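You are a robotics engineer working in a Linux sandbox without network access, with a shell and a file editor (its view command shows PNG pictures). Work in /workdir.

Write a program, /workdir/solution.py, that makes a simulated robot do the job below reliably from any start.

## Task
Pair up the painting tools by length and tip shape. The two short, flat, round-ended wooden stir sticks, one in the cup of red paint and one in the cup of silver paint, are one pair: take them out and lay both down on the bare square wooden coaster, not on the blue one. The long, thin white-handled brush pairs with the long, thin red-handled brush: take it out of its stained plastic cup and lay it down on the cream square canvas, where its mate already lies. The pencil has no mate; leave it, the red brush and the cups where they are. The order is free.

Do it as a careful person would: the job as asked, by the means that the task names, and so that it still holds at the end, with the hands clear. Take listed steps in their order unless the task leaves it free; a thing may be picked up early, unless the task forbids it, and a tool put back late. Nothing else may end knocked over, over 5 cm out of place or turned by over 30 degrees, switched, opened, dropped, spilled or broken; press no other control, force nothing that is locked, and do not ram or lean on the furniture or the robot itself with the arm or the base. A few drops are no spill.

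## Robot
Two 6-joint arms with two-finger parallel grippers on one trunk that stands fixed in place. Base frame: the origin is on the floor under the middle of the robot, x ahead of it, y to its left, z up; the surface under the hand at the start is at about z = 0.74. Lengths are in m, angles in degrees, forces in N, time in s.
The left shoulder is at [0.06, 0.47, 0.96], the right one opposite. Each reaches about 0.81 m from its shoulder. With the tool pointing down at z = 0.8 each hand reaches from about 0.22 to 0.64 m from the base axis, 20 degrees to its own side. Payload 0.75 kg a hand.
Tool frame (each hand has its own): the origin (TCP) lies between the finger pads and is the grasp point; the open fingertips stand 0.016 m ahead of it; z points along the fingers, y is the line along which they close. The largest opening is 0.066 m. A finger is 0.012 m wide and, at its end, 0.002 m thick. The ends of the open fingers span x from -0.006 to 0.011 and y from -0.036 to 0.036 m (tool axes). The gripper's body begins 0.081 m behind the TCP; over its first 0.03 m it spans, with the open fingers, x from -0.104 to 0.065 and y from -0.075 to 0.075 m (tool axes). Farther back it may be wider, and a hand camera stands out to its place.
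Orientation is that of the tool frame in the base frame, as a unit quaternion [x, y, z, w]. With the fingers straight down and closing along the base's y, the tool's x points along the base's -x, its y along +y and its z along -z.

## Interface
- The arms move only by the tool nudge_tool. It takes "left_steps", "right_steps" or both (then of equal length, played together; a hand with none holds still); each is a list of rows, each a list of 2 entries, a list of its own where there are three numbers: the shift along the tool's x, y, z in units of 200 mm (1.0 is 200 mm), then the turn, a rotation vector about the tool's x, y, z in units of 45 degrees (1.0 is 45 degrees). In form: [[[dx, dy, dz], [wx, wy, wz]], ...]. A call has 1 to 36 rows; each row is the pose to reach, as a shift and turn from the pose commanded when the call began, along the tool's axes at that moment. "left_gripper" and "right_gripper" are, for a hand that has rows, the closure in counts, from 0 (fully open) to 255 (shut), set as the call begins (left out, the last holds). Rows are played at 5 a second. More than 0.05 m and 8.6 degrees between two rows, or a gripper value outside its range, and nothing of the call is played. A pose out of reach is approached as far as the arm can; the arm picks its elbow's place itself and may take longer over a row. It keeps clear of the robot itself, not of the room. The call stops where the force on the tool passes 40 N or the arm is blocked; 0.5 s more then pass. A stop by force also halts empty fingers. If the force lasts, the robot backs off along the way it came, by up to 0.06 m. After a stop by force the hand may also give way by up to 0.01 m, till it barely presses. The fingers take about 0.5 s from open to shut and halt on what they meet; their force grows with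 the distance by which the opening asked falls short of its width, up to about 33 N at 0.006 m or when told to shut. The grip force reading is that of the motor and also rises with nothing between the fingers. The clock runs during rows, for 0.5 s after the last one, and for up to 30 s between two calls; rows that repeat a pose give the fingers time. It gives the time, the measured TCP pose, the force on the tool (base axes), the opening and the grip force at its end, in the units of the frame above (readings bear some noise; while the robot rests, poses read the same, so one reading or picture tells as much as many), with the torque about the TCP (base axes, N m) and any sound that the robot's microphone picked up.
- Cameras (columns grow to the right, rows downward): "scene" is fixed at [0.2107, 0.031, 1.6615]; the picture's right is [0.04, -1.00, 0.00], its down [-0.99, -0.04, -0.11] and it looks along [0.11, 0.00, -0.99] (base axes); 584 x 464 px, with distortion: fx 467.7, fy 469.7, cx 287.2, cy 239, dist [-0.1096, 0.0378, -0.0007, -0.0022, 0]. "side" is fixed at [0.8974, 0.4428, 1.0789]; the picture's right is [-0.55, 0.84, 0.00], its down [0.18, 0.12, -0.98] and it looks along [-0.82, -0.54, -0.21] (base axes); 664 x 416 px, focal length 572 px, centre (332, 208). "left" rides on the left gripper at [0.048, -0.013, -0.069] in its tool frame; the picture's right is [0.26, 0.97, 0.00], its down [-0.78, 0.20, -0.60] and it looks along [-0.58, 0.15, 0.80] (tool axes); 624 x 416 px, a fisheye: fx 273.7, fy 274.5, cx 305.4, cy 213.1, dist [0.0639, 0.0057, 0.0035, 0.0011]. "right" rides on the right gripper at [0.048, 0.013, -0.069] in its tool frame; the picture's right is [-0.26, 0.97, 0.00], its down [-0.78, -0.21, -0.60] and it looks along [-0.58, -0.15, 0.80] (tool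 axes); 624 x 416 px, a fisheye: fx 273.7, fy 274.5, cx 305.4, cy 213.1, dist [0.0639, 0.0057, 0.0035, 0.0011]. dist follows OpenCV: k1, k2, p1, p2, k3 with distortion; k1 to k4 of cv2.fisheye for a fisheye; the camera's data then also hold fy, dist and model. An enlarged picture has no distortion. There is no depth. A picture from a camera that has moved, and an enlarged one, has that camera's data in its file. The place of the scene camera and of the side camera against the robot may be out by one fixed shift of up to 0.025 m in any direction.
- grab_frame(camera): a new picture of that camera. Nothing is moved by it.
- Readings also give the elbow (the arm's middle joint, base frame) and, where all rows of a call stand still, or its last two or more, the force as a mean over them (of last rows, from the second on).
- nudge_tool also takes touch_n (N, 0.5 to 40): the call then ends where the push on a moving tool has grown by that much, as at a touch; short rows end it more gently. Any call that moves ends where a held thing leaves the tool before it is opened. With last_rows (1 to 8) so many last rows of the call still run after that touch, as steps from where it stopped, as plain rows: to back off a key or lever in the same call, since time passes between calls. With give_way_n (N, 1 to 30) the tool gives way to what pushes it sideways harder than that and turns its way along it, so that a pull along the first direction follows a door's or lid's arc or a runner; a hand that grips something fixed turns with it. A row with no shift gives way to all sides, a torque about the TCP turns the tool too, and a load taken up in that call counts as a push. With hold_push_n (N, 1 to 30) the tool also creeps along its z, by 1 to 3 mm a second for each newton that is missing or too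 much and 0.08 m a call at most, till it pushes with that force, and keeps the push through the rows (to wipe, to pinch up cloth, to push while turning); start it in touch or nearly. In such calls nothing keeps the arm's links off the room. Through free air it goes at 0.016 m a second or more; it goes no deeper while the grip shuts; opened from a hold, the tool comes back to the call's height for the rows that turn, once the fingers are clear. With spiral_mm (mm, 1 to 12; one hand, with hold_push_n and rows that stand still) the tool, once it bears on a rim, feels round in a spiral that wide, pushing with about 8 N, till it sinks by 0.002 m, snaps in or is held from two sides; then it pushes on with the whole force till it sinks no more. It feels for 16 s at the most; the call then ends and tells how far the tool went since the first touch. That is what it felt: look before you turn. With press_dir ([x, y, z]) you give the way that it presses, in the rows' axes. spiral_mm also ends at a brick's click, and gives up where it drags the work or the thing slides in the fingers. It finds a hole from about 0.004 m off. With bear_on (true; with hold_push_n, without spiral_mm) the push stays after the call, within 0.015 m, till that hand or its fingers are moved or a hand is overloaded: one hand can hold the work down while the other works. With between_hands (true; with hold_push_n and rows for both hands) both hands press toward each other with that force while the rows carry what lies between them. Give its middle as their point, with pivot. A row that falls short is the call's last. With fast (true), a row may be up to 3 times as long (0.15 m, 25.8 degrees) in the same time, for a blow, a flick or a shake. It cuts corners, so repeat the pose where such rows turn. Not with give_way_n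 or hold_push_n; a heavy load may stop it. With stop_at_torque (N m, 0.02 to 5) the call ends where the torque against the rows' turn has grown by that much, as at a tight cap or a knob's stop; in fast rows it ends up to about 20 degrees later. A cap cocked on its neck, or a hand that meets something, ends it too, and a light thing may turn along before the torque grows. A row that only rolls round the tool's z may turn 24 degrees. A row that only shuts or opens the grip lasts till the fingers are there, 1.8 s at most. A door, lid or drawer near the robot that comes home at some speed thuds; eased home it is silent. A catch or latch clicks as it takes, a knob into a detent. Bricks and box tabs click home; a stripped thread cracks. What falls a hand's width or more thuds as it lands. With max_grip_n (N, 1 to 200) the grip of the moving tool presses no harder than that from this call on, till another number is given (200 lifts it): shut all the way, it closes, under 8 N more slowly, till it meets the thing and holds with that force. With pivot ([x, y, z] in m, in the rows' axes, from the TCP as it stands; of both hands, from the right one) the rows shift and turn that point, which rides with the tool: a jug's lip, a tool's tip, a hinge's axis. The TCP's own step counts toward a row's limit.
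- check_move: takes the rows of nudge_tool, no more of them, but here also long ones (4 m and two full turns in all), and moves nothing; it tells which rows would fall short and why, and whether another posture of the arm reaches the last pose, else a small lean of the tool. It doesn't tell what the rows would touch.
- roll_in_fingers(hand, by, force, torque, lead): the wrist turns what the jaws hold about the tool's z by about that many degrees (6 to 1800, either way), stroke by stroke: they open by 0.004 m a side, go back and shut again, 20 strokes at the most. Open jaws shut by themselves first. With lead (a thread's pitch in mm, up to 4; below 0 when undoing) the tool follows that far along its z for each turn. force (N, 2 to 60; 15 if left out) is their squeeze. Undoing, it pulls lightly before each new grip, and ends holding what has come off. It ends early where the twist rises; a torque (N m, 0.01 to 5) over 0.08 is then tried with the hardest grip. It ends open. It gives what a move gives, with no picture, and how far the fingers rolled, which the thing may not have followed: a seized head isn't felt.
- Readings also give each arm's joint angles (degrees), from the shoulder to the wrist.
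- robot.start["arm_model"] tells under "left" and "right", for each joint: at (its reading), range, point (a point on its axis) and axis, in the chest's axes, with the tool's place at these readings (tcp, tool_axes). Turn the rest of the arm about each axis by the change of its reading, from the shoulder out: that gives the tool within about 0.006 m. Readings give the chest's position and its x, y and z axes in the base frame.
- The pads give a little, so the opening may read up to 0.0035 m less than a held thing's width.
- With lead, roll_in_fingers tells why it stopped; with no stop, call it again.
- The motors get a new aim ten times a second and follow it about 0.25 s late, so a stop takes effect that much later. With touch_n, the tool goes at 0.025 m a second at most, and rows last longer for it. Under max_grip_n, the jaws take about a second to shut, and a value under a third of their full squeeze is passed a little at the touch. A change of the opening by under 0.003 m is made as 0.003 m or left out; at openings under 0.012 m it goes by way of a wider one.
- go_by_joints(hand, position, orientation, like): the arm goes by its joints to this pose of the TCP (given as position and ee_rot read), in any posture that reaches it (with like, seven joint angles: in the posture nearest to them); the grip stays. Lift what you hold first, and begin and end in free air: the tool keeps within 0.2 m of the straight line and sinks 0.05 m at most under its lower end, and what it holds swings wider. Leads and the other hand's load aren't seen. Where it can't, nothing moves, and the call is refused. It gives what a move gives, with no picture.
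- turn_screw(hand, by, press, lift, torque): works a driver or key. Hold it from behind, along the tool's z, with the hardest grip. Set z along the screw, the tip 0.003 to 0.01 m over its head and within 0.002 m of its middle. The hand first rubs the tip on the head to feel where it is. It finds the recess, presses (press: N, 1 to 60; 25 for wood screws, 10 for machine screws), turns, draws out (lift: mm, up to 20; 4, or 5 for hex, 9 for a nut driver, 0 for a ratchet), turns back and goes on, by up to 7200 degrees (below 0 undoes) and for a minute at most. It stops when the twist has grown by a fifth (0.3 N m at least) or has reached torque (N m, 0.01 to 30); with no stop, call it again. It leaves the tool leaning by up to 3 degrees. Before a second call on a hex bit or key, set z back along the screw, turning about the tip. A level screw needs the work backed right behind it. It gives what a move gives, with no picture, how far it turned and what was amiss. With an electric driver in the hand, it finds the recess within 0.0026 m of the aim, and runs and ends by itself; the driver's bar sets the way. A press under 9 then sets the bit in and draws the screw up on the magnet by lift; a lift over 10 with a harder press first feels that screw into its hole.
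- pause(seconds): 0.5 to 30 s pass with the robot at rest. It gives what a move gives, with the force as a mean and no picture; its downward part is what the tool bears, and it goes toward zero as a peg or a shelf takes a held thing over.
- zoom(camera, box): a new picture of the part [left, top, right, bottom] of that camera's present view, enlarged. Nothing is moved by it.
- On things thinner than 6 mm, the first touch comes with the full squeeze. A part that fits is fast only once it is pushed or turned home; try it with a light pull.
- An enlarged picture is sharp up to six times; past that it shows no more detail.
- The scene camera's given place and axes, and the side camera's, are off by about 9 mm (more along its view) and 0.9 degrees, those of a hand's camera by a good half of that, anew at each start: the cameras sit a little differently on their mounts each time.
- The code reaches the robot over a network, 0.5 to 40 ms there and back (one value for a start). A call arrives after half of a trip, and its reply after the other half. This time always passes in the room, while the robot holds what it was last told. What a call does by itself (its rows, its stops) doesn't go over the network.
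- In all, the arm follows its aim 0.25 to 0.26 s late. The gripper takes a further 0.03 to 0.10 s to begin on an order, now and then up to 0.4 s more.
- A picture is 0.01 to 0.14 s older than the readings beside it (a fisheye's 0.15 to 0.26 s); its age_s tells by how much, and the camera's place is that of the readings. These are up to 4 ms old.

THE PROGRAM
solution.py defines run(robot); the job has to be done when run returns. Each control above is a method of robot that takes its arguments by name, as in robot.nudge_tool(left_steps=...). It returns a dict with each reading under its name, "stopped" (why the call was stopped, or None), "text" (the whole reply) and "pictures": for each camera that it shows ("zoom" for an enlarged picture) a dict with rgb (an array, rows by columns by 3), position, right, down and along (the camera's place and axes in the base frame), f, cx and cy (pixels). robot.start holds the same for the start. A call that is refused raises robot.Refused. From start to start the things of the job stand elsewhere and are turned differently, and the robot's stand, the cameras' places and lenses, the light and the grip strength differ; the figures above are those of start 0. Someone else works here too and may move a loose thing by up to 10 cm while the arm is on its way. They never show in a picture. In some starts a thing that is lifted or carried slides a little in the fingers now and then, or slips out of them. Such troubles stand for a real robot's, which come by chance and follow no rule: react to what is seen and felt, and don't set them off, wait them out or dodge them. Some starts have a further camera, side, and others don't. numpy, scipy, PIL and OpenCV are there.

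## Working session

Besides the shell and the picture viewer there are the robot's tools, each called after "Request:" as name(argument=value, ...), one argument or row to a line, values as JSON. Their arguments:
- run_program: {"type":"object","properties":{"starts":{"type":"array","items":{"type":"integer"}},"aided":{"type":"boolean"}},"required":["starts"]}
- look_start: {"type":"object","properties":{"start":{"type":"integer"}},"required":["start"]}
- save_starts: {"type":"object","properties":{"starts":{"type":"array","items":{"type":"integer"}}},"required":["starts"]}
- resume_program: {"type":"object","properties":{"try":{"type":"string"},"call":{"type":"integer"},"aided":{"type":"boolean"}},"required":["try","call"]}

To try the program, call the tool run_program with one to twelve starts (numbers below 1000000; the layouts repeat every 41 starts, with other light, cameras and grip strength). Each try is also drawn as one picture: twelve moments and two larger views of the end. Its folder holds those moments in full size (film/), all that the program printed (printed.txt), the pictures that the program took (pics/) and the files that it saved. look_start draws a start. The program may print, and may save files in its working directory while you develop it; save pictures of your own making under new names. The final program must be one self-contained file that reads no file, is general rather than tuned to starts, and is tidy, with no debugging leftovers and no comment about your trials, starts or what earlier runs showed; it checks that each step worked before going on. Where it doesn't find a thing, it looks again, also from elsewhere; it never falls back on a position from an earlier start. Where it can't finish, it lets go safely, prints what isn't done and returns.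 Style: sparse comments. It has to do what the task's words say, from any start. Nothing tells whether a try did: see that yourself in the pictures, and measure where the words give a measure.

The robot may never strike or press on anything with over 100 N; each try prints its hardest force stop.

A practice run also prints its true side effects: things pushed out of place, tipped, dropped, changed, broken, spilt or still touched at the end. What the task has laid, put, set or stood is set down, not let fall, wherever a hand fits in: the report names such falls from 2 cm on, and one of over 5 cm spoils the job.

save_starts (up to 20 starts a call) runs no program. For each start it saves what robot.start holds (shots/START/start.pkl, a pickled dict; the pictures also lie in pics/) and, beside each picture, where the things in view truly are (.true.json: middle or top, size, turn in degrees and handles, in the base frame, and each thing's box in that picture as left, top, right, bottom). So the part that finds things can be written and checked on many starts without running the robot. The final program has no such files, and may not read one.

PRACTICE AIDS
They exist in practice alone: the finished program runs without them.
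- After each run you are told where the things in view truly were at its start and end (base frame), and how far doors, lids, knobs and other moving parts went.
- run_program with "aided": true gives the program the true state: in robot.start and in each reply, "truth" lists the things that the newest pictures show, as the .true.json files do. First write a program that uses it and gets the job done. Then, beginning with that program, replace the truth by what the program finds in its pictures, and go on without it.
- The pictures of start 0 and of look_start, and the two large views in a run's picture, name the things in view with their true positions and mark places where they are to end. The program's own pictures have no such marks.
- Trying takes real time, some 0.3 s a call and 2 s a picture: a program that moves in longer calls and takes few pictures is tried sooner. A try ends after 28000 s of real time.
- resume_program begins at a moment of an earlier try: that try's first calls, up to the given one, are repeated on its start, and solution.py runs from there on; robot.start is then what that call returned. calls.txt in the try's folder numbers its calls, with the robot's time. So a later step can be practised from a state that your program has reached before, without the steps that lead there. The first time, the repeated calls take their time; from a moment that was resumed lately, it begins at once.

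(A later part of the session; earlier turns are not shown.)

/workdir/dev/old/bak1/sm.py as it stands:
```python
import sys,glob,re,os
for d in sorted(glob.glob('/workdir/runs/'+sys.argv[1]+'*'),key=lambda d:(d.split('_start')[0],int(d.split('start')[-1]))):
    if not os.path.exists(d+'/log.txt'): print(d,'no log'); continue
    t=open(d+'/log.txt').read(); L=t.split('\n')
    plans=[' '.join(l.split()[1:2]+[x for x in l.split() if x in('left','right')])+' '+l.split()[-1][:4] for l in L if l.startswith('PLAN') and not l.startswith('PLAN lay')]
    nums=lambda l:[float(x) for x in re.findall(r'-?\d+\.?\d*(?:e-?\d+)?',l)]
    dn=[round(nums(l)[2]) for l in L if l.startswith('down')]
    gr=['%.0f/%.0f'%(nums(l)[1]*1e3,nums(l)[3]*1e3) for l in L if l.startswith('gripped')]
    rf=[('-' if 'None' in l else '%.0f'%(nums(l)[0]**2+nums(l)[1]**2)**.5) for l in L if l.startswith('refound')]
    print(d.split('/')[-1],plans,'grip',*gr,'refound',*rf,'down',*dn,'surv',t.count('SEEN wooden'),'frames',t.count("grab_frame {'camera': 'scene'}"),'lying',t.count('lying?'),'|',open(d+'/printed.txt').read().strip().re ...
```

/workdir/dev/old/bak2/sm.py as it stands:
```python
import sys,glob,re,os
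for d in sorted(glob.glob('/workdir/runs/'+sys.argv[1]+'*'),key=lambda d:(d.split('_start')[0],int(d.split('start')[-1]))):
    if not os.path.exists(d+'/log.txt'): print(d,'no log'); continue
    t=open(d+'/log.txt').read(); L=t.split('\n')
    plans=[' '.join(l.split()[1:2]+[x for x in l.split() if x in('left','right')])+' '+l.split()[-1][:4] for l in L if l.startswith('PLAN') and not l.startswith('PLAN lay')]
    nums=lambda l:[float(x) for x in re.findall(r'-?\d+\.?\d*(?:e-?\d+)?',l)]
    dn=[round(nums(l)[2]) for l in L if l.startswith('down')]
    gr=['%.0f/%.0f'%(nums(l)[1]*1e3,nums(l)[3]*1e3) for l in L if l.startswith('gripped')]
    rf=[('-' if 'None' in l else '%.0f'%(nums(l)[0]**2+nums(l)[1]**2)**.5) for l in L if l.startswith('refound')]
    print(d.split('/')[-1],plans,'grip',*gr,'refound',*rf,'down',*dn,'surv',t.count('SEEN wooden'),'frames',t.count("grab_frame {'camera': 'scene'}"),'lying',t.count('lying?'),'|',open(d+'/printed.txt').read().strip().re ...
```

Request:
run_program(
  starts=[28,29,41,42,43,44,46,47,48,49,50,51],
)

```text
start 28: the program ran to its end; ended at 155 s after 89 calls; force stops 0; side effects: none; picture: runs/021_start28/film.png
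truly, at the start (base frame, m): red stir stick middle [0.346, 0.039, 0.791], turned -45.0 degrees; square coaster middle [0.506, -0.023, 0.743], turned 75.0 degrees; silver stir stick middle [0.383, -0.127, 0.791], turned 11.0 degrees; art brush middle [0.554, 0.158, 0.814], turned 110.0 degrees; stretched canvas middle [0.36, 0.25, 0.758], turned -90.0 degrees; craft brush middle [0.398, 0.25, 0.78], turned -90.0 degrees; silver paint cup middle [0.38, -0.11, 0.768], turned -90.0 degrees; red paint cup middle [0.36, 0.05, 0.768], turned -30.0 degrees; pencil middle [0.35, -0.2, 0.744], turned -90.0 degrees; stained cup middle [0.53, 0.15, 0.771], turned -90.0 degrees; gold paint flip lid middle [0.582, 0.346, 0.836], turned to -0.0 degrees (shut 0.0, open 150.0); gold paint cap middle [0.582, 0.346, 0.824], turned -1.0 degrees; sponge middle [0.545, -0.225, 0.756]; gold paint bottle middle [0.582, 0.346, 0.784], turned -1.0 degrees; pearl paint flip lid middle [0.607, 0.402, 0.836], turned to -0.0 degrees (shut 0.0, open 150.0); pearl paint cap middle [0.607, 0.402, 0.824], turned -5.0 degrees
truly, at the end (base frame, m): red stir stick middle [0.515, -0.008, 0.747], turned -170.0 degrees; square coaster middle [0.508, -0.023, 0.743], turned 75.0 degrees; silver stir stick middle [0.493, -0.025, 0.747], turned 9.0 degrees; art brush middle [0.332, 0.185, 0.78], turned -92.0 degrees; stretched canvas middle [0.36, 0.249, 0.758], turned -90.0 degrees; black paint flip lid middle [0.505, -0.735, 0.836], turned to -0.0 degrees (shut 0.0, open 150.0); black paint cap middle [0.505, -0.735, 0.824], turned -115.0 degrees; white paint flip lid middle [0.551, -0.7, 0.836], turned to -0.0 degrees (shut 0.0, open 150.0); white paint cap middle [0.551, -0.7, 0.824], turned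 -101.0 degrees; black paint bottle middle [0.505, -0.735, 0.784], turned -115.0 degrees; kitchen scale tare button middle [0.508, -0.44, 0.759], slid to -0.0 (shut 0.0, open 0.002); blue paint flip lid middle [0.597, -0.665, 0.836], turned to -0.0 degrees (shut 0.0, open 150.0); blue paint cap middle [0.597, -0.665, 0.824], turned -87.0 degrees; white paint bottle middle [0.551, -0.7, 0.784], turned -101.0 degrees; round blank middle [0.555, -0.555, 0.743], turned -90.0 degrees; blue paint bottle middle [0.597, -0.665, 0.784], turned -87.0 degrees
truly, parts that move: gold paint flip lid turns from 0 (shut) to 150 (open) degrees: -0 at the start, -0 to -0 on the way, -0 at the end; pearl paint flip lid turns from 0 (shut) to 150 (open) degrees: -0 at the start, -0 to -0 on the way, -0 at the end; black paint flip lid turns from 0 (shut) to 150 (open) degrees: -0 at the start, -0 to -0 on the way, -0 at the end; kitchen scale tare button slides from 0 (shut) to 2 (open) mm: -0 at the start, -0 to -0 on the way, -0 at the end; white paint flip lid turns from 0 (shut) to 150 (open) degrees: -0 at the start, -0 to -0 on the way, -0 at the end; blue paint flip lid turns from 0 (shut) to 150 (open) degrees: -0 at the start, -0 to -0 on the way, -0 at the end

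start 29: the program ran to its end; ended at 147 s after 88 calls; force stops 0; side effects: none; picture: runs/021_start29/film.png
truly, at the start (base frame, m): red stir stick middle [0.296, 0.089, 0.791], turned -45.0 degrees; square coaster middle [0.459, -0.012, 0.743], turned 174.0 degrees; silver stir stick middle [0.333, -0.077, 0.791], turned 11.0 degrees; art brush middle [0.504, 0.208, 0.814], turned 110.0 degrees; stretched canvas middle [0.31, 0.3, 0.758], turned -90.0 degrees; silver paint cup middle [0.33, -0.06, 0.768], turned -90.0 degrees; pencil middle [0.3, -0.15, 0.744], turned -90.0 degrees; red paint cup middle [0.31, 0.1, 0.768], turned -30.0 degrees; sponge middle [0.495, -0.175, 0.756]; craft brush middle [0.348, 0.3, 0.78], turned -90.0 degrees; sanding block middle [0.595, -0.175, 0.755], turned -86.0 degrees; stained cup middle [0.48, 0.2, 0.771], turned -90.0 degrees; gold paint flip lid middle [0.532, 0.396, 0.836], turned to -0.0 degrees (shut 0.0, open 150.0); gold paint cap middle [0.532, 0.396, 0.824], turned -1.0 degrees; kitchen scale middle [0.523, -0.345, 0.749], turned -90.0 degrees; kitchen scale tare button middle [0.458, -0.39, 0.759], slid to -0.0 (shut 0.0, open 0.002)
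truly, at the end (base frame, m): red stir stick middle [0.474, 0.013, 0.747], turned -161.0 degrees; square coaster middle [0.457, -0.006, 0.743], turned 175.0 degrees; silver stir stick middle [0.442, 0.001, 0.747], turned -159.0 degrees; art brush middle [0.312, 0.269, 0.78], turned -89.0 degrees; stretched canvas middle [0.31, 0.301, 0.758], turned -90.0 degrees; black paint flip lid middle [0.455, -0.685, 0.836], turned to -0.0 degrees (shut 0.0, open 150.0); black paint cap middle [0.455, -0.685, 0.824], turned -115.0 degrees; white paint flip lid middle [0.501, -0.65, 0.836], turned to -0.0 degrees (shut 0.0, open 150.0); white paint cap middle [0.501, -0.65, 0.824], turned -101.0 degrees; black paint bottle middle [0.455, -0.685, 0.784], turned -115.0 degrees; blue paint flip lid middle [0.547, -0.615, 0.836], turned to -0.0 degrees (shut 0.0, open 150.0); blue paint cap middle [0.547, -0.615, 0.824], turned -87.0 degrees; white paint bottle middle [0.501, -0.65, 0.784], turned -101.0 degrees; pearl paint flip lid middle [0.557, 0.452, 0.836], turned to -0.0 degrees (shut 0.0, open 150.0); gold paint flip lid middle [0.532, 0.396, 0.836], turned to -0.0 degrees (shut 0.0, open 150.0); pearl paint cap middle [0.557, 0.452, 0.824], turned -5.0 degrees
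truly, parts that move: gold paint flip lid turns from 0 (shut) to 150 (open) degrees: -0 at the start, -0 to -0 on the way, -0 at the end; kitchen scale tare button slides from 0 (shut) to 2 (open) mm: -0 at the start, -0 to -0 on the way, -0 at the end; black paint flip lid turns from 0 (shut) to 150 (open) degrees: -0 at the start, -0 to -0 on the way, -0 at the end; white paint flip lid turns from 0 (shut) to 150 (open) degrees: -0 at the start, -0 to -0 on the way, -0 at the end; blue paint flip lid turns from 0 (shut) to 150 (open) degrees: -0 at the start, -0 to -0 on the way, -0 at the end; pearl paint flip lid turns from 0 (shut) to 150 (open) degrees: -0 at the start, -0 to -0 on the way, -0 at the end

start 41: the program ran to its end; ended at 150 s after 91 calls; force stops 0; side effects: none; picture: runs/021_start41/film.png
truly, at the start (base frame, m): red stir stick middle [0.296, -0.011, 0.791], turned -45.0 degrees; square coaster middle [0.452, -0.058, 0.743], turned -103.0 degrees; silver stir stick middle [0.333, -0.177, 0.791], turned 11.0 degrees; art brush middle [0.504, 0.108, 0.814], turned 110.0 degrees; stretched canvas middle [0.31, 0.2, 0.758], turned -90.0 degrees; craft brush middle [0.348, 0.2, 0.78], turned -90.0 degrees; gold paint flip lid middle [0.532, 0.296, 0.836], turned to -0.0 degrees (shut 0.0, open 150.0); gold paint cap middle [0.532, 0.296, 0.824], turned -1.0 degrees; stained cup middle [0.48, 0.1, 0.771], turned -90.0 degrees; gold paint bottle middle [0.532, 0.296, 0.784], turned -1.0 degrees; pearl paint flip lid middle [0.557, 0.352, 0.836], turned to -0.0 degrees (shut 0.0, open 150.0); pearl paint cap middle [0.557, 0.352, 0.824], turned -5.0 degrees; red paint cup middle [0.31, 0.0, 0.768], turned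 -30.0 degrees; silver paint cup middle [0.33, -0.16, 0.768], turned -90.0 degrees; pearl paint bottle middle [0.557, 0.352, 0.784], turned -5.0 degrees; pencil middle [0.3, -0.25, 0.744], turned -90.0 degrees
truly, at the end (base frame, m): red stir stick middle [0.471, -0.046, 0.747], turned -148.0 degrees; square coaster middle [0.451, -0.058, 0.743], turned -103.0 degrees; silver stir stick middle [0.439, -0.063, 0.747], turned 21.0 degrees; art brush middle [0.306, 0.161, 0.78], turned 80.0 degrees; stretched canvas middle [0.31, 0.2, 0.758], turned -90.0 degrees; black paint flip lid middle [0.455, -0.785, 0.836], turned to -0.0 degrees (shut 0.0, open 150.0); kitchen scale tare button middle [0.458, -0.49, 0.759], slid to -0.0 (shut 0.0, open 0.002); black paint cap middle [0.455, -0.785, 0.824], turned -115.0 degrees; white paint flip lid middle [0.501, -0.75, 0.836], turned to -0.0 degrees (shut 0.0, open 150.0); white paint cap middle [0.501, -0.75, 0.824], turned -101.0 degrees; blue paint flip lid middle [0.547, -0.715, 0.836], turned to -0.0 degrees (shut 0.0, open 150.0); blue paint cap middle [0.547, -0.715, 0.824], turned -87.0 degrees; round blank middle [0.505, -0.605, 0.743], turned -90.0 degrees; black paint bottle middle [0.455, -0.785, 0.784], turned -115.0 degrees; white paint bottle middle [0.501, -0.75, 0.784], turned -101.0 degrees; blue paint bottle middle [0.547, -0.715, 0.784], turned -87.0 degrees
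truly, parts that move: gold paint flip lid turns from 0 (shut) to 150 (open) degrees: -0 at the start, -0 to -0 on the way, -0 at the end; pearl paint flip lid turns from 0 (shut) to 150 (open) degrees: -0 at the start, -0 to -0 on the way, -0 at the end; black paint flip lid turns from 0 (shut) to 150 (open) degrees: -0 at the start, -0 to -0 on the way, -0 at the end; kitchen scale tare button slides from 0 (shut) to 2 (open) mm: -0 at the start, -0 to -0 on the way, -0 at the end; white paint flip lid turns from 0 (shut) to 150 (open) degrees: -0 at the start, -0 to -0 on the way, -0 at the end; blue paint flip lid turns from 0 (shut) to 150 (open) degrees: -0 at the start, -0 to -0 on the way, -0 at the end

start 42: the program ran to its end; ended at 150 s after 89 calls; force stops 0; side effects: none; picture: runs/021_start42/film.png
truly, at the start (base frame, m): red stir stick middle [0.296, 0.089, 0.791], turned -45.0 degrees; square coaster middle [0.572, -0.005, 0.743], turned -65.0 degrees; silver stir stick middle [0.333, -0.077, 0.791], turned 11.0 degrees; art brush middle [0.504, 0.208, 0.814], turned 110.0 degrees; stretched canvas middle [0.31, 0.3, 0.758], turned -90.0 degrees; silver paint cup middle [0.33, -0.06, 0.768], turned -90.0 degrees; pencil middle [0.3, -0.15, 0.744], turned -90.0 degrees; red paint cup middle [0.31, 0.1, 0.768], turned -30.0 degrees; craft brush middle [0.348, 0.3, 0.78], turned -90.0 degrees; sponge middle [0.495, -0.175, 0.756]; stained cup middle [0.48, 0.2, 0.771], turned -90.0 degrees; gold paint flip lid middle [0.532, 0.396, 0.836], turned to -0.0 degrees (shut 0.0, open 150.0); gold paint cap middle [0.532, 0.396, 0.824], turned -1.0 degrees; sanding block middle [0.595, -0.175, 0.755], turned -86.0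 degrees; gold paint bottle middle [0.532, 0.396, 0.784], turned -1.0 degrees; pearl paint flip lid middle [0.557, 0.452, 0.836], turned to -0.0 degrees (shut 0.0, open 150.0)
truly, at the end (base frame, m): red stir stick middle [0.573, 0.012, 0.747], turned -92.0 degrees; square coaster middle [0.571, -0.008, 0.743], turned -66.0 degrees; silver stir stick middle [0.576, -0.02, 0.747], turned -70.0 degrees; art brush middle [0.292, 0.235, 0.78], turned -92.0 degrees; stretched canvas middle [0.31, 0.3, 0.758], turned -90.0 degrees; black paint flip lid middle [0.455, -0.685, 0.836], turned to -0.0 degrees (shut 0.0, open 150.0); black paint cap middle [0.455, -0.685, 0.824], turned -115.0 degrees; white paint flip lid middle [0.501, -0.65, 0.836], turned to -0.0 degrees (shut 0.0, open 150.0); white paint cap middle [0.501, -0.65, 0.824], turned -101.0 degrees; black paint bottle middle [0.455, -0.685, 0.784], turned -115.0 degrees; blue paint flip lid middle [0.547, -0.615, 0.836], turned to -0.0 degrees (shut 0.0, open 150.0); blue paint cap middle [0.547, -0.615, 0.824], turned -87.0 degrees; white paint bottle middle [0.501, -0.65, 0.784], turned -101.0 degrees; pearl paint flip lid middle [0.557, 0.452, 0.836], turned to -0.0 degrees (shut 0.0, open 150.0); gold paint flip lid middle [0.532, 0.396, 0.836], turned to -0.0 degrees (shut 0.0, open 150.0); pearl paint cap middle [0.557, 0.452, 0.824], turned -5.0 degrees
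truly, parts that move: gold paint flip lid turns from 0 (shut) to 150 (open) degrees: -0 at the start, -0 to -0 on the way, -0 at the end; pearl paint flip lid turns from 0 (shut) to 150 (open) degrees: -0 at the start, -0 to -0 on the way, -0 at the end; black paint flip lid turns from 0 (shut) to 150 (open) degrees: -0 at the start, -0 to -0 on the way, -0 at the end; white paint flip lid turns from 0 (shut) to 150 (open) degrees: -0 at the start, -0 to -0 on the way, -0 at the end; kitchen scale tare button slides from 0 (shut) to 2 (open) mm: -0 at the start, -0 to -0 on the way, -0 at the end; blue paint flip lid turns from 0 (shut) to 150 (open) degrees: -0 at the start, -0 to -0 on the way, -0 at the end

start 43: the program ran to its end; ended at 157 s after 95 calls; force stops 0; side effects: none; picture: runs/021_start43/film.png
truly, at the start (base frame, m): red stir stick middle [0.346, -0.011, 0.791], turned -45.0 degrees; square coaster middle [0.598, -0.023, 0.743], turned 163.0 degrees; silver stir stick middle [0.383, -0.177, 0.791], turned 11.0 degrees; art brush middle [0.554, 0.108, 0.814], turned 110.0 degrees; stretched canvas middle [0.36, 0.2, 0.758], turned -90.0 degrees; silver paint cup middle [0.38, -0.16, 0.768], turned -90.0 degrees; red paint cup middle [0.36, 0.0, 0.768], turned -30.0 degrees; craft brush middle [0.397, 0.2, 0.78], turned -90.0 degrees; pencil middle [0.35, -0.25, 0.744], turned -90.0 degrees; stained cup middle [0.53, 0.1, 0.771], turned -90.0 degrees; sponge middle [0.545, -0.275, 0.756]; gold paint flip lid middle [0.582, 0.296, 0.836], turned to -0.0 degrees (shut 0.0, open 150.0); gold paint cap middle [0.582, 0.296, 0.824], turned -1.0 degrees; gold paint bottle middle [0.582, 0.296, 0.784], turned -1.0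 degrees; pearl paint flip lid middle [0.607, 0.352, 0.836], turned to -0.0 degrees (shut 0.0, open 150.0); pearl paint cap middle [0.607, 0.352, 0.824], turned -5.0 degrees
truly, at the end (base frame, m): red stir stick middle [0.596, -0.019, 0.747], turned -69.0 degrees; square coaster middle [0.597, -0.031, 0.743], turned 163.0 degrees; silver stir stick middle [0.609, -0.038, 0.747], turned -65.0 degrees; art brush middle [0.329, 0.171, 0.78], turned -92.0 degrees; stretched canvas middle [0.36, 0.201, 0.758], turned -90.0 degrees; black paint flip lid middle [0.505, -0.785, 0.836], turned to -0.0 degrees (shut 0.0, open 150.0); black paint cap middle [0.505, -0.785, 0.824], turned -115.0 degrees; kitchen scale tare button middle [0.508, -0.49, 0.759], slid to -0.0 (shut 0.0, open 0.002); white paint flip lid middle [0.551, -0.75, 0.836], turned to -0.0 degrees (shut 0.0, open 150.0); white paint cap middle [0.551, -0.75, 0.824], turned -101.0 degrees; black paint bottle middle [0.505, -0.785, 0.784], turned -115.0 degrees; blue paint flip lid middle [0.597, -0.715, 0.836], turned to -0.0 degrees (shut 0.0, open 150.0); blue paint cap middle [0.597, -0.715, 0.824], turned -87.0 degrees; round blank middle [0.555, -0.605, 0.743], turned -90.0 degrees; white paint bottle middle [0.551, -0.75, 0.784], turned -101.0 degrees; blue paint bottle middle [0.597, -0.715, 0.784], turned -87.0 degrees
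truly, parts that move: gold paint flip lid turns from 0 (shut) to 150 (open) degrees: -0 at the start, -0 to -0 on the way, -0 at the end; pearl paint flip lid turns from 0 (shut) to 150 (open) degrees: -0 at the start, -0 to -0 on the way, -0 at the end; black paint flip lid turns from 0 (shut) to 150 (open) degrees: -0 at the start, -0 to -0 on the way, -0 at the end; kitchen scale tare button slides from 0 (shut) to 2 (open) mm: -0 at the start, -0 to -0 on the way, -0 at the end; white paint flip lid turns from 0 (shut) to 150 (open) degrees: -0 at the start, -0 to -0 on the way, -0 at the end; blue paint flip lid turns from 0 (shut) to 150 (open) degrees: -0 at the start, -0 to -0 on the way, -0 at the end

start 44: the program ran to its end; ended at 147 s after 90 calls; force stops 0; side effects: none; picture: runs/021_start44/film.png
truly, at the start (base frame, m): red stir stick middle [0.346, -0.011, 0.791], turned -45.0 degrees; square coaster middle [0.564, -0.01, 0.743], turned -134.0 degrees; silver stir stick middle [0.383, -0.177, 0.791], turned 11.0 degrees; art brush middle [0.554, 0.108, 0.814], turned 110.0 degrees; stretched canvas middle [0.36, 0.2, 0.758], turned -90.0 degrees; silver paint cup middle [0.38, -0.16, 0.768], turned -90.0 degrees; red paint cup middle [0.36, 0.0, 0.768], turned -30.0 degrees; craft brush middle [0.398, 0.2, 0.78], turned -90.0 degrees; pencil middle [0.35, -0.25, 0.744], turned -90.0 degrees; stained cup middle [0.53, 0.1, 0.771], turned -90.0 degrees; gold paint flip lid middle [0.582, 0.296, 0.836], turned to -0.0 degrees (shut 0.0, open 150.0); sponge middle [0.545, -0.275, 0.756]; gold paint cap middle [0.582, 0.296, 0.824], turned -1.0 degrees; gold paint bottle middle [0.582, 0.296, 0.784], turned -1.0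 degrees; pearl paint flip lid middle [0.607, 0.352, 0.836], turned to -0.0 degrees (shut 0.0, open 150.0); pearl paint cap middle [0.607, 0.352, 0.824], turned -5.0 degrees
truly, at the end (base frame, m): red stir stick middle [0.568, 0.006, 0.747], turned -69.0 degrees; square coaster middle [0.565, -0.009, 0.743], turned -134.0 degrees; silver stir stick middle [0.57, -0.022, 0.747], turned -69.0 degrees; art brush middle [0.354, 0.156, 0.78], turned -90.0 degrees; stretched canvas middle [0.36, 0.199, 0.758], turned -90.0 degrees; black paint flip lid middle [0.505, -0.785, 0.836], turned to -0.0 degrees (shut 0.0, open 150.0); kitchen scale tare button middle [0.508, -0.49, 0.759], slid to -0.0 (shut 0.0, open 0.002); black paint cap middle [0.505, -0.785, 0.824], turned -115.0 degrees; white paint flip lid middle [0.551, -0.75, 0.836], turned to -0.0 degrees (shut 0.0, open 150.0); white paint cap middle [0.551, -0.75, 0.824], turned -101.0 degrees; black paint bottle middle [0.505, -0.785, 0.784], turned -115.0 degrees; blue paint flip lid middle [0.597, -0.715, 0.836], turned to -0.0 degrees (shut 0.0, open 150.0); round blank middle [0.555, -0.605, 0.743], turned -90.0 degrees; blue paint cap middle [0.597, -0.715, 0.824], turned -87.0 degrees; white paint bottle middle [0.551, -0.75, 0.784], turned -101.0 degrees; kitchen scale middle [0.573, -0.445, 0.749], turned -90.0 degrees
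truly, parts that move: gold paint flip lid turns from 0 (shut) to 150 (open) degrees: -0 at the start, -0 to -0 on the way, -0 at the end; pearl paint flip lid turns from 0 (shut) to 150 (open) degrees: -0 at the start, -0 to -0 on the way, -0 at the end; black paint flip lid turns from 0 (shut) to 150 (open) degrees: -0 at the start, -0 to -0 on the way, -0 at the end; kitchen scale tare button slides from 0 (shut) to 2 (open) mm: -0 at the start, -0 to -0 on the way, -0 at the end; white paint flip lid turns from 0 (shut) to 150 (open) degrees: -0 at the start, -0 to -0 on the way, -0 at the end; blue paint flip lid turns from 0 (shut) to 150 (open) degrees: -0 at the start, -0 to -0 on the way, -0 at the end

start 46: the program ran to its end; ended at 144 s after 87 calls; force stops 0; side effects: none; picture: runs/021_start46/film.png
truly, at the start (base frame, m): red stir stick middle [0.296, 0.039, 0.791], turned -45.0 degrees; square coaster middle [0.552, 0.038, 0.743], turned 1.0 degrees; silver stir stick middle [0.333, -0.127, 0.791], turned 11.0 degrees; art brush middle [0.504, 0.158, 0.814], turned 110.0 degrees; stretched canvas middle [0.31, 0.25, 0.758], turned -90.0 degrees; gold paint flip lid middle [0.532, 0.346, 0.836], turned to -0.0 degrees (shut 0.0, open 150.0); gold paint cap middle [0.532, 0.346, 0.824], turned -1.0 degrees; craft brush middle [0.348, 0.25, 0.78], turned -90.0 degrees; silver paint cup middle [0.33, -0.11, 0.768], turned -90.0 degrees; pearl paint flip lid middle [0.557, 0.402, 0.836], turned to -0.0 degrees (shut 0.0, open 150.0); pearl paint cap middle [0.557, 0.402, 0.824], turned -5.0 degrees; gold paint bottle middle [0.532, 0.346, 0.784], turned -1.0 degrees; stained cup middle [0.48, 0.15, 0.771], turned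 -90.0 degrees; red paint cup middle [0.31, 0.05, 0.768], turned -30.0 degrees; pencil middle [0.3, -0.2, 0.744], turned -90.0 degrees; pearl paint bottle middle [0.557, 0.402, 0.784], turned -5.0 degrees
truly, at the end (base frame, m): red stir stick middle [0.544, 0.056, 0.747], turned -87.0 degrees; square coaster middle [0.55, 0.028, 0.743], turned 1.0 degrees; silver stir stick middle [0.559, 0.02, 0.747], turned -63.0 degrees; art brush middle [0.3, 0.211, 0.78], turned -94.0 degrees; stretched canvas middle [0.31, 0.249, 0.758], turned -90.0 degrees; black paint flip lid middle [0.455, -0.735, 0.836], turned to -0.0 degrees (shut 0.0, open 150.0); black paint cap middle [0.455, -0.735, 0.824], turned -115.0 degrees; white paint flip lid middle [0.501, -0.7, 0.836], turned to -0.0 degrees (shut 0.0, open 150.0); white paint cap middle [0.501, -0.7, 0.824], turned -101.0 degrees; blue paint flip lid middle [0.547, -0.665, 0.836], turned to -0.0 degrees (shut 0.0, open 150.0); black paint bottle middle [0.455, -0.735, 0.784], turned -115.0 degrees; blue paint cap middle [0.547, -0.665, 0.824], turned -87.0 degrees; kitchen scale tare button middle [0.458, -0.44, 0.759], slid to -0.0 (shut 0.0, open 0.002); white paint bottle middle [0.501, -0.7, 0.784], turned -101.0 degrees; round blank middle [0.505, -0.555, 0.743], turned -90.0 degrees; blue paint bottle middle [0.547, -0.665, 0.784], turned -87.0 degrees
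truly, parts that move: gold paint flip lid turns from 0 (shut) to 150 (open) degrees: -0 at the start, -0 to -0 on the way, -0 at the end; pearl paint flip lid turns from 0 (shut) to 150 (open) degrees: -0 at the start, -0 to -0 on the way, -0 at the end; black paint flip lid turns from 0 (shut) to 150 (open) degrees: -0 at the start, -0 to -0 on the way, -0 at the end; white paint flip lid turns from 0 (shut) to 150 (open) degrees: -0 at the start, -0 to -0 on the way, -0 at the end; blue paint flip lid turns from 0 (shut) to 150 (open) degrees: -0 at the start, -0 to -0 on the way, -0 at the end; kitchen scale tare button slides from 0 (shut) to 2 (open) mm: -0 at the start, -0 to -0 on the way, -0 at the end

start 47: the program ran to its end; ended at 142 s after 85 calls; force stops 0; side effects: none; picture: runs/021_start47/film.png
truly, at the start (base frame, m): red stir stick middle [0.296, 0.089, 0.791], turned -45.0 degrees; square coaster middle [0.507, 0.059, 0.743], turned -125.0 degrees; silver stir stick middle [0.333, -0.077, 0.791], turned 11.0 degrees; art brush middle [0.504, 0.208, 0.814], turned 110.0 degrees; stretched canvas middle [0.31, 0.3, 0.758], turned -90.0 degrees; gold paint flip lid middle [0.532, 0.396, 0.836], turned to -0.0 degrees (shut 0.0, open 150.0); gold paint cap middle [0.532, 0.396, 0.824], turned -1.0 degrees; craft brush middle [0.348, 0.3, 0.78], turned -90.0 degrees; pearl paint flip lid middle [0.557, 0.452, 0.836], turned to -0.0 degrees (shut 0.0, open 150.0); stained cup middle [0.48, 0.2, 0.771], turned -90.0 degrees; gold paint bottle middle [0.532, 0.396, 0.784], turned -1.0 degrees; pearl paint cap middle [0.557, 0.452, 0.824], turned -5.0 degrees; silver paint cup middle [0.33, -0.06, 0.768], turned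 -90.0 degrees; pearl paint bottle middle [0.557, 0.452, 0.784], turned -5.0 degrees; pencil middle [0.3, -0.15, 0.744], turned -90.0 degrees; red paint cup middle [0.31, 0.1, 0.768], turned -30.0 degrees
truly, at the end (base frame, m): red stir stick middle [0.506, 0.077, 0.747], turned -98.0 degrees; square coaster middle [0.508, 0.07, 0.743], turned -127.0 degrees; silver stir stick middle [0.505, 0.052, 0.747], turned -99.0 degrees; art brush middle [0.326, 0.271, 0.78], turned -75.0 degrees; stretched canvas middle [0.31, 0.3, 0.758], turned -90.0 degrees; black paint flip lid middle [0.455, -0.685, 0.836], turned to -0.0 degrees (shut 0.0, open 150.0); black paint cap middle [0.455, -0.685, 0.824], turned -115.0 degrees; white paint flip lid middle [0.501, -0.65, 0.836], turned to -0.0 degrees (shut 0.0, open 150.0); white paint cap middle [0.501, -0.65, 0.824], turned -101.0 degrees; black paint bottle middle [0.455, -0.685, 0.784], turned -115.0 degrees; blue paint flip lid middle [0.547, -0.615, 0.836], turned to -0.0 degrees (shut 0.0, open 150.0); blue paint cap middle [0.547, -0.615, 0.824], turned -87.0 degrees; white paint bottle middle [0.501, -0.65, 0.784], turned -101.0 degrees; pearl paint flip lid middle [0.557, 0.452, 0.836], turned to -0.0 degrees (shut 0.0, open 150.0); gold paint flip lid middle [0.532, 0.396, 0.836], turned to -0.0 degrees (shut 0.0, open 150.0); pearl paint cap middle [0.557, 0.452, 0.824], turned -5.0 degrees
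truly, parts that move: gold paint flip lid turns from 0 (shut) to 150 (open) degrees: -0 at the start, -0 to -0 on the way, -0 at the end; pearl paint flip lid turns from 0 (shut) to 150 (open) degrees: -0 at the start, -0 to -0 on the way, -0 at the end; black paint flip lid turns from 0 (shut) to 150 (open) degrees: -0 at the start, -0 to -0 on the way, -0 at the end; kitchen scale tare button slides from 0 (shut) to 2 (open) mm: -0 at the start, -0 to -0 on the way, -0 at the end; white paint flip lid turns from 0 (shut) to 150 (open) degrees: -0 at the start, -0 to -0 on the way, -0 at the end; blue paint flip lid turns from 0 (shut) to 150 (open) degrees: -0 at the start, -0 to -0 on the way, -0 at the end

start 48: the program ran to its end; ended at 152 s after 94 calls; force stops 0; side effects: none; picture: runs/021_start48/film.png
truly, at the start (base frame, m): red stir stick middle [0.296, 0.039, 0.791], turned -45.0 degrees; square coaster middle [0.516, -0.047, 0.743], turned 63.0 degrees; silver stir stick middle [0.333, -0.127, 0.791], turned 11.0 degrees; art brush middle [0.504, 0.158, 0.814], turned 110.0 degrees; stretched canvas middle [0.31, 0.25, 0.758], turned -90.0 degrees; silver paint cup middle [0.33, -0.11, 0.768], turned -90.0 degrees; red paint cup middle [0.31, 0.05, 0.768], turned -30.0 degrees; pencil middle [0.3, -0.2, 0.744], turned -90.0 degrees; craft brush middle [0.348, 0.25, 0.78], turned -90.0 degrees; gold paint flip lid middle [0.532, 0.346, 0.836], turned to -0.0 degrees (shut 0.0, open 150.0); gold paint cap middle [0.532, 0.346, 0.824], turned -1.0 degrees; sponge middle [0.495, -0.225, 0.756]; stained cup middle [0.48, 0.15, 0.771], turned -90.0 degrees; pearl paint flip lid middle [0.557, 0.402, 0.836], turned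 to -0.0 degrees (shut 0.0, open 150.0); pearl paint cap middle [0.557, 0.402, 0.824], turned -5.0 degrees; gold paint bottle middle [0.532, 0.346, 0.784], turned -1.0 degrees
truly, at the end (base frame, m): red stir stick middle [0.52, -0.029, 0.747], turned -133.0 degrees; square coaster middle [0.511, -0.042, 0.743], turned 64.0 degrees; silver stir stick middle [0.497, -0.053, 0.747], turned -112.0 degrees; art brush middle [0.308, 0.293, 0.78], turned 97.0 degrees; stretched canvas middle [0.31, 0.248, 0.758], turned -90.0 degrees; black paint flip lid middle [0.455, -0.735, 0.836], turned to -0.0 degrees (shut 0.0, open 150.0); black paint cap middle [0.455, -0.735, 0.824], turned -115.0 degrees; white paint flip lid middle [0.501, -0.7, 0.836], turned to -0.0 degrees (shut 0.0, open 150.0); white paint cap middle [0.501, -0.7, 0.824], turned -101.0 degrees; blue paint flip lid middle [0.547, -0.665, 0.836], turned to -0.0 degrees (shut 0.0, open 150.0); black paint bottle middle [0.455, -0.735, 0.784], turned -115.0 degrees; blue paint cap middle [0.547, -0.665, 0.824], turned -87.0 degrees; kitchen scale tare button middle [0.458, -0.44, 0.759], slid to -0.0 (shut 0.0, open 0.002); white paint bottle middle [0.501, -0.7, 0.784], turned -101.0 degrees; round blank middle [0.505, -0.555, 0.743], turned -90.0 degrees; pearl paint flip lid middle [0.557, 0.402, 0.836], turned to -0.0 degrees (shut 0.0, open 150.0)
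truly, parts that move: gold paint flip lid turns from 0 (shut) to 150 (open) degrees: -0 at the start, -0 to -0 on the way, -0 at the end; pearl paint flip lid turns from 0 (shut) to 150 (open) degrees: -0 at the start, -0 to -0 on the way, -0 at the end; black paint flip lid turns from 0 (shut) to 150 (open) degrees: -0 at the start, -0 to -0 on the way, -0 at the end; white paint flip lid turns from 0 (shut) to 150 (open) degrees: -0 at the start, -0 to -0 on the way, -0 at the end; blue paint flip lid turns from 0 (shut) to 150 (open) degrees: -0 at the start, -0 to -0 on the way, -0 at the end; kitchen scale tare button slides from 0 (shut) to 2 (open) mm: -0 at the start, -0 to -0 on the way, -0 at the end

start 49: the program ran to its end; ended at 148 s after 87 calls; force stops 0; side effects: none; picture: runs/021_start49/film.png
truly, at the start (base frame, m): red stir stick middle [0.346, -0.011, 0.791], turned -45.0 degrees; square coaster middle [0.567, -0.103, 0.743], turned -15.0 degrees; silver stir stick middle [0.383, -0.177, 0.791], turned 11.0 degrees; art brush middle [0.554, 0.108, 0.814], turned 110.0 degrees; stretched canvas middle [0.36, 0.2, 0.758], turned -90.0 degrees; craft brush middle [0.397, 0.2, 0.78], turned -90.0 degrees; gold paint flip lid middle [0.582, 0.296, 0.836], turned to -0.0 degrees (shut 0.0, open 150.0); gold paint cap middle [0.582, 0.296, 0.824], turned -1.0 degrees; stained cup middle [0.53, 0.1, 0.771], turned -90.0 degrees; red paint cup middle [0.36, 0.0, 0.768], turned -30.0 degrees; silver paint cup middle [0.38, -0.16, 0.768], turned -90.0 degrees; gold paint bottle middle [0.582, 0.296, 0.784], turned -1.0 degrees; pearl paint flip lid middle [0.607, 0.352, 0.836], turned to -0.0 degrees (shut 0.0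, open 150.0); pearl paint cap middle [0.607, 0.352, 0.824], turned -5.0 degrees; pearl paint bottle middle [0.607, 0.352, 0.784], turned -5.0 degrees; pencil middle [0.35, -0.25, 0.744], turned -90.0 degrees
truly, at the end (base frame, m): red stir stick middle [0.571, -0.089, 0.747], turned -100.0 degrees; square coaster middle [0.566, -0.101, 0.743], turned -15.0 degrees; silver stir stick middle [0.558, -0.113, 0.747], turned -100.0 degrees; art brush middle [0.323, 0.216, 0.784], turned 162.0 degrees; stretched canvas middle [0.36, 0.2, 0.758], turned -90.0 degrees; black paint flip lid middle [0.505, -0.785, 0.836], turned to -0.0 degrees (shut 0.0, open 150.0); black paint cap middle [0.505, -0.785, 0.824], turned -115.0 degrees; kitchen scale tare button middle [0.508, -0.49, 0.759], slid to -0.0 (shut 0.0, open 0.002); white paint flip lid middle [0.551, -0.75, 0.836], turned to -0.0 degrees (shut 0.0, open 150.0); white paint cap middle [0.551, -0.75, 0.824], turned -101.0 degrees; black paint bottle middle [0.505, -0.785, 0.784], turned -115.0 degrees; blue paint flip lid middle [0.597, -0.715, 0.836], turned to -0.0 degrees (shut 0.0, open 150.0); round blank middle [0.555, -0.605, 0.743], turned -90.0 degrees; blue paint cap middle [0.597, -0.715, 0.824], turned -87.0 degrees; white paint bottle middle [0.551, -0.75, 0.784], turned -101.0 degrees; blue paint bottle middle [0.597, -0.715, 0.784], turned -87.0 degrees
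truly, parts that move: gold paint flip lid turns from 0 (shut) to 150 (open) degrees: -0 at the start, -0 to -0 on the way, -0 at the end; pearl paint flip lid turns from 0 (shut) to 150 (open) degrees: -0 at the start, -0 to -0 on the way, -0 at the end; black paint flip lid turns from 0 (shut) to 150 (open) degrees: -0 at the start, -0 to -0 on the way, -0 at the end; kitchen scale tare button slides from 0 (shut) to 2 (open) mm: -0 at the start, -0 to -0 on the way, -0 at the end; blue paint flip lid turns from 0 (shut) to 150 (open) degrees: -0 at the start, -0 to -0 on the way, -0 at the end; white paint flip lid turns from 0 (shut) to 150 (open) degrees: -0 at the start, -0 to -0 on the way, -0 at the end

start 50: the program ran to its end; ended at 164 s after 97 calls; force stops 0; side effects: none; picture: runs/021_start50/film.png
truly, at the start (base frame, m): red stir stick middle [0.296, 0.039, 0.791], turned -45.0 degrees; square coaster middle [0.477, -0.005, 0.743], turned 38.0 degrees; silver stir stick middle [0.333, -0.127, 0.791], turned 11.0 degrees; art brush middle [0.504, 0.158, 0.814], turned 110.0 degrees; stretched canvas middle [0.31, 0.25, 0.758], turned -90.0 degrees; silver paint cup middle [0.33, -0.11, 0.768], turned -90.0 degrees; red paint cup middle [0.31, 0.05, 0.768], turned -30.0 degrees; pencil middle [0.3, -0.2, 0.744], turned -90.0 degrees; craft brush middle [0.348, 0.25, 0.78], turned -90.0 degrees; gold paint flip lid middle [0.532, 0.346, 0.836], turned to -0.0 degrees (shut 0.0, open 150.0); sponge middle [0.495, -0.225, 0.756]; gold paint cap middle [0.532, 0.346, 0.824], turned -1.0 degrees; stained cup middle [0.48, 0.15, 0.771], turned -90.0 degrees; pearl paint flip lid middle [0.557, 0.402, 0.836], turned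 to -0.0 degrees (shut 0.0, open 150.0); pearl paint cap middle [0.557, 0.402, 0.824], turned -5.0 degrees; gold paint bottle middle [0.532, 0.346, 0.784], turned -1.0 degrees
truly, at the end (base frame, m): red stir stick middle [0.472, 0.009, 0.747], turned -99.0 degrees; square coaster middle [0.474, -0.003, 0.743], turned 38.0 degrees; silver stir stick middle [0.473, -0.016, 0.747], turned -99.0 degrees; art brush middle [0.303, 0.292, 0.78], turned 100.0 degrees; stretched canvas middle [0.31, 0.25, 0.758], turned -90.0 degrees; black paint flip lid middle [0.455, -0.735, 0.836], turned to -0.0 degrees (shut 0.0, open 150.0); black paint cap middle [0.455, -0.735, 0.824], turned -115.0 degrees; white paint flip lid middle [0.501, -0.7, 0.836], turned to -0.0 degrees (shut 0.0, open 150.0); white paint cap middle [0.501, -0.7, 0.824], turned -101.0 degrees; blue paint flip lid middle [0.547, -0.665, 0.836], turned to -0.0 degrees (shut 0.0, open 150.0); black paint bottle middle [0.455, -0.735, 0.784], turned -115.0 degrees; blue paint cap middle [0.547, -0.665, 0.824], turned -87.0 degrees; kitchen scale tare button middle [0.458, -0.44, 0.759], slid to -0.0 (shut 0.0, open 0.002); white paint bottle middle [0.501, -0.7, 0.784], turned -101.0 degrees; round blank middle [0.505, -0.555, 0.743], turned -90.0 degrees; blue paint bottle middle [0.547, -0.665, 0.784], turned -87.0 degrees
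truly, parts that move: gold paint flip lid turns from 0 (shut) to 150 (open) degrees: -0 at the start, -0 to -0 on the way, -0 at the end; pearl paint flip lid turns from 0 (shut) to 150 (open) degrees: -0 at the start, -0 to -0 on the way, -0 at the end; black paint flip lid turns from 0 (shut) to 150 (open) degrees: -0 at the start, -0 to -0 on the way, -0 at the end; white paint flip lid turns from 0 (shut) to 150 (open) degrees: -0 at the start, -0 to -0 on the way, -0 at the end; blue paint flip lid turns from 0 (shut) to 150 (open) degrees: -0 at the start, -0 to -0 on the way, -0 at the end; kitchen scale tare button slides from 0 (shut) to 2 (open) mm: -0 at the start, -0 to -0 on the way, -0 at the end

start 51: the program ran to its end; ended at 151 s after 93 calls; force stops 0; side effects: none; picture: runs/021_start51/film.png
truly, at the start (base frame, m): red stir stick middle [0.296, 0.039, 0.791], turned -45.0 degrees; square coaster middle [0.496, -0.013, 0.743], turned -127.0 degrees; silver stir stick middle [0.333, -0.127, 0.791], turned 11.0 degrees; art brush middle [0.504, 0.158, 0.814], turned 110.0 degrees; stretched canvas middle [0.31, 0.25, 0.758], turned -90.0 degrees; craft brush middle [0.348, 0.25, 0.78], turned -90.0 degrees; silver paint cup middle [0.33, -0.11, 0.768], turned -90.0 degrees; stained cup middle [0.48, 0.15, 0.771], turned -90.0 degrees; gold paint flip lid middle [0.532, 0.346, 0.836], turned to -0.0 degrees (shut 0.0, open 150.0); gold paint cap middle [0.532, 0.346, 0.824], turned -1.0 degrees; red paint cup middle [0.31, 0.05, 0.768], turned -30.0 degrees; pencil middle [0.3, -0.2, 0.744], turned -90.0 degrees; gold paint bottle middle [0.532, 0.346, 0.784], turned -1.0 degrees; pearl paint flip lid middle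 [0.557, 0.402, 0.836], turned to -0.0 degrees (shut 0.0, open 150.0); pearl paint cap middle [0.557, 0.402, 0.824], turned -5.0 degrees; sponge middle [0.495, -0.225, 0.756]
truly, at the end (base frame, m): red stir stick middle [0.498, 0.004, 0.747], turned -104.0 degrees; square coaster middle [0.497, -0.011, 0.743], turned -126.0 degrees; silver stir stick middle [0.496, -0.017, 0.747], turned -91.0 degrees; art brush middle [0.289, 0.192, 0.78], turned -75.0 degrees; stretched canvas middle [0.31, 0.251, 0.758], turned -90.0 degrees; black paint flip lid middle [0.455, -0.735, 0.836], turned to -0.0 degrees (shut 0.0, open 150.0); black paint cap middle [0.455, -0.735, 0.824], turned -115.0 degrees; white paint flip lid middle [0.501, -0.7, 0.836], turned to -0.0 degrees (shut 0.0, open 150.0); white paint cap middle [0.501, -0.7, 0.824], turned -101.0 degrees; blue paint flip lid middle [0.547, -0.665, 0.836], turned to -0.0 degrees (shut 0.0, open 150.0); black paint bottle middle [0.455, -0.735, 0.784], turned -115.0 degrees; blue paint cap middle [0.547, -0.665, 0.824], turned -87.0 degrees; kitchen scale tare button middle [0.458, -0.44, 0.759], slid to -0.0 (shut 0.0, open 0.002); white paint bottle middle [0.501, -0.7, 0.784], turned -101.0 degrees; round blank middle [0.505, -0.555, 0.743], turned -90.0 degrees; blue paint bottle middle [0.547, -0.665, 0.784], turned -87.0 degrees
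truly, parts that move: gold paint flip lid turns from 0 (shut) to 150 (open) degrees: -0 at the start, -0 to -0 on the way, -0 at the end; pearl paint flip lid turns from 0 (shut) to 150 (open) degrees: -0 at the start, -0 to -0 on the way, -0 at the end; black paint flip lid turns from 0 (shut) to 150 (open) degrees: -0 at the start, -0 to -0 on the way, -0 at the end; white paint flip lid turns from 0 (shut) to 150 (open) degrees: -0 at the start, -0 to -0 on the way, -0 at the end; kitchen scale tare button slides from 0 (shut) to 2 (open) mm: -0 at the start, -0 to -0 on the way, -0 at the end; blue paint flip lid turns from 0 (shut) to 150 (open) degrees: -0 at the start, -0 to -0 on the way, -0 at the end
```

```bash
cd /workdir && python3 dev/sm.py 021 | cut -c1-230; grep -nE "PLAN|SEEN|marks|refound|register|down|pic" runs/021_start49/log.txt | sed -E 's/ +/ /g' | cut -c1-150 | head -32; ls runs/021_start49/film
```

```text
021_start28 surv 4 frames 4  | white l 70/50/0.0 c0.58 g5.1/54/2 rf32 dn-0  | silver r 70/20/0.0 c1.79 g6.6/17/1 rf8 dn0  | red l 62/20/0.0 c3.01 g6.2/16/-1 rf5 dn-2
021_start29 surv 4 frames 4  | white l 74/50/0.0 c0.89 g5.0/47/2 rf4 dn-5  | silver l 66/20/0.0 c0.51 g7.4/21/2 rf3 dn-8  | red l 58/20/0.0 c0.36 g7.3/21/0 rf9 dn2
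021_start41 surv 4 frames 4  | white l 66/50/0.0 c0.57 g5.9/54/2 rf13 dn-3  | silver r 62/20/0.0 c0.87 g7.1/22/0 rf9 dn2  | red l 70/20/0.0 c0.88 g6.8/23/4 rf13 dn7
021_start42 surv 4 frames 4  | white l 66/50/0.0 c0.62 g5.1/46/1 rf31 dn-1  | silver r 50/20/0.0 c2.89 g8.6/23/3 rf5 dn1  | red l 42/20/0.0 c3.89 g8.6/29/10 rf16 dn-5
021_start43 surv 5 frames 5  | white l 74/50/0.0 c1.63 g4.9/51/-0 rf37 rf25 dn-6  | silver r 50/20/0.0 c2.00 g7.3/21/-1 rf14 dn4  | red r 42/20/0.0 c1.93 g7.5/19/-1 rf12 dn2
021_start44 surv 4 frames 4  | white l 74/50/0.0 c1.43 g5.3/51/2 rf4 dn-2  | silver r 58/20/0.0 c1.36 g8.8/26/6 rf3 dn1  | red r 42/20/0.0 c1.77 g8.8/21/5 rf11 dn2
021_start46 surv 4 frames 4  | white l 66/50/0.0 c0.49 g5.8/53/2 rf4 dn-4  | silver r 50/20/0.0 c2.09 g7.9/16/-1 rf6 dn2  | red l 50/20/0.0 c1.99 g6.1/17/-3 rf6 dn1
021_start47 surv 4 frames 4  | white l 62/50/0.0 c0.36 g5.2/48/-0 rf4 dn3  | silver l 70/20/0.0 c0.54 g7.0/23/3 rf13 dn2  | red l 58/20/0.0 c0.31 g7.4/25/4 rf31 dn17
021_start48 surv 4 frames 4  | white l 66/50/0.0 c0.66 g5.3/53/1 rf17 dn-10  | silver r 58/20/0.0 c1.08 g7.3/20/1 rf8 dn2  | red l 54/20/0.0 c0.63 g8.8/24/5 rf12 dn3
021_start49 surv 4 frames 4  | white l 70/50/0.0 c0.67 g5.6/53/2 rf13 dn-3  | silver r 58/20/0.0 c2.07 g8.7/20/5 rf6 dn1  | red r 42/20/0.0 c1.83 g8.7/24/2 rf11 dn2
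021_start50 surv 5 frames 5  | white l 70/50/0.0 c0.74 g5.5/48/3 rf- rf6 dn-2  | silver r 62/20/0.0 c0.41 g6.8/20/1 rf12 dn3  | red l 62/20/0.0 c0.36 g7.0/24/2 rf10 dn3
021_start51 surv 4 frames 4  | white l 66/50/0.0 c0.57 g5.3/44/1 rf31 dn-5  | silver r 58/20/0.0 c0.36 g8.4/20/3 rf9 dn1  | red l 58/20/0.0 c0.60 g8.7/24/4 rf15 dn1
3: pic 0 call 3 grab_frame {'camera': 'scene'}
6: pic 1 call 4 zoom {'camera': 'scene', 'box': [370, 240, 468, 338]}
10: pic 2 call 5 zoom {'camera': 'scene', 'box': [202, 65, 367, 230]}
13: pic 3 call 6 zoom {'camera': 'scene', 'box': [344, 121, 442, 218]}
16: pic 4 call 7 zoom {'camera': 'scene', 'box': [282, 293, 379, 391]}
19: pic 5 call 8 zoom {'camera': 'scene', 'box': [252, 200, 350, 297]}
22:SEEN wooden coaster [ 0.54 -0.117 0.746] 75 False
23:SEEN canvas [0.338 0.186 0.776] -1 False
24:SEEN white brush [0.528 0.093 0.814] -160 True False
25:SEEN silver stir stick [ 0.356 -0.187 0.791] 98 True False
26:SEEN red stir stick [ 0.322 -0.022 0.791] 38 True False
27:PLAN white brush 14 left 70 0.05 0.0 [0.298 0.192 0.776] 261.5058 0.0 0.6774
29: pic 6 call 10 grab_frame {'camera': 'left'}
31: pic 7 call 11 zoom {'camera': 'left', 'box': [151, 0, 444, 293]}
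33:register [17.048 10.773 -8.498] [17.048 10.773 0. ]
35: pic 8 call 13 zoom {'camera': 'left', 'box': [159, 1, 439, 281]}
38: pic 9 call 15 zoom {'camera': 'left', 'box': [150, 14, 475, 339]}
47:PLAN lay white brush [0.315 0.203 0.776] 261.5058 0.0 0.4896
50: pic 10 call 21 grab_frame {'camera': 'left'}
51: marks [0.01 0.008 0.004] 1.283 2.0
52:refound [10. 8. 0.] 0.0
53:register [10. 8. 0.] [27.048 18.773 0. ]
59:down [ 2.916 -0.471 -2.926] [0.325 0.211 0.776] 261.5058
64: pic 11 call 31 grab_frame {'camera': 'scene'}
67: pic 12 call 32 zoom {'camera': 'scene', 'box': [370, 240, 468, 337]}
71: pic 13 call 33 zoom {'camera': 'scene', 'box': [202, 65, 367, 230]}
78: pic 14 call 34 zoom {'camera': 'scene', 'box': [282, 294, 380, 391]}
81: pic 15 call 35 zoom {'camera': 'scene', 'box': [253, 200, 350, 298]}
84:SEEN wooden coaster [ 0.567 -0.098 0.746] 75 False
85:SEEN canvas [0.365 0.205 0.776] -1 False
86:SEEN white brush [0.327 0.221 0.78 ] -108 False True
87:SEEN silver stir stick [ 0.383 -0.168 0.791] 98 True False
00_0s.png
01_7s.png
02_24s.png
03_43s.png
04_51s.png
05_64s.png
06_78s.png
07_89s.png
08_99s.png
09_120s.png
10_138s.png
11_148s.png
```

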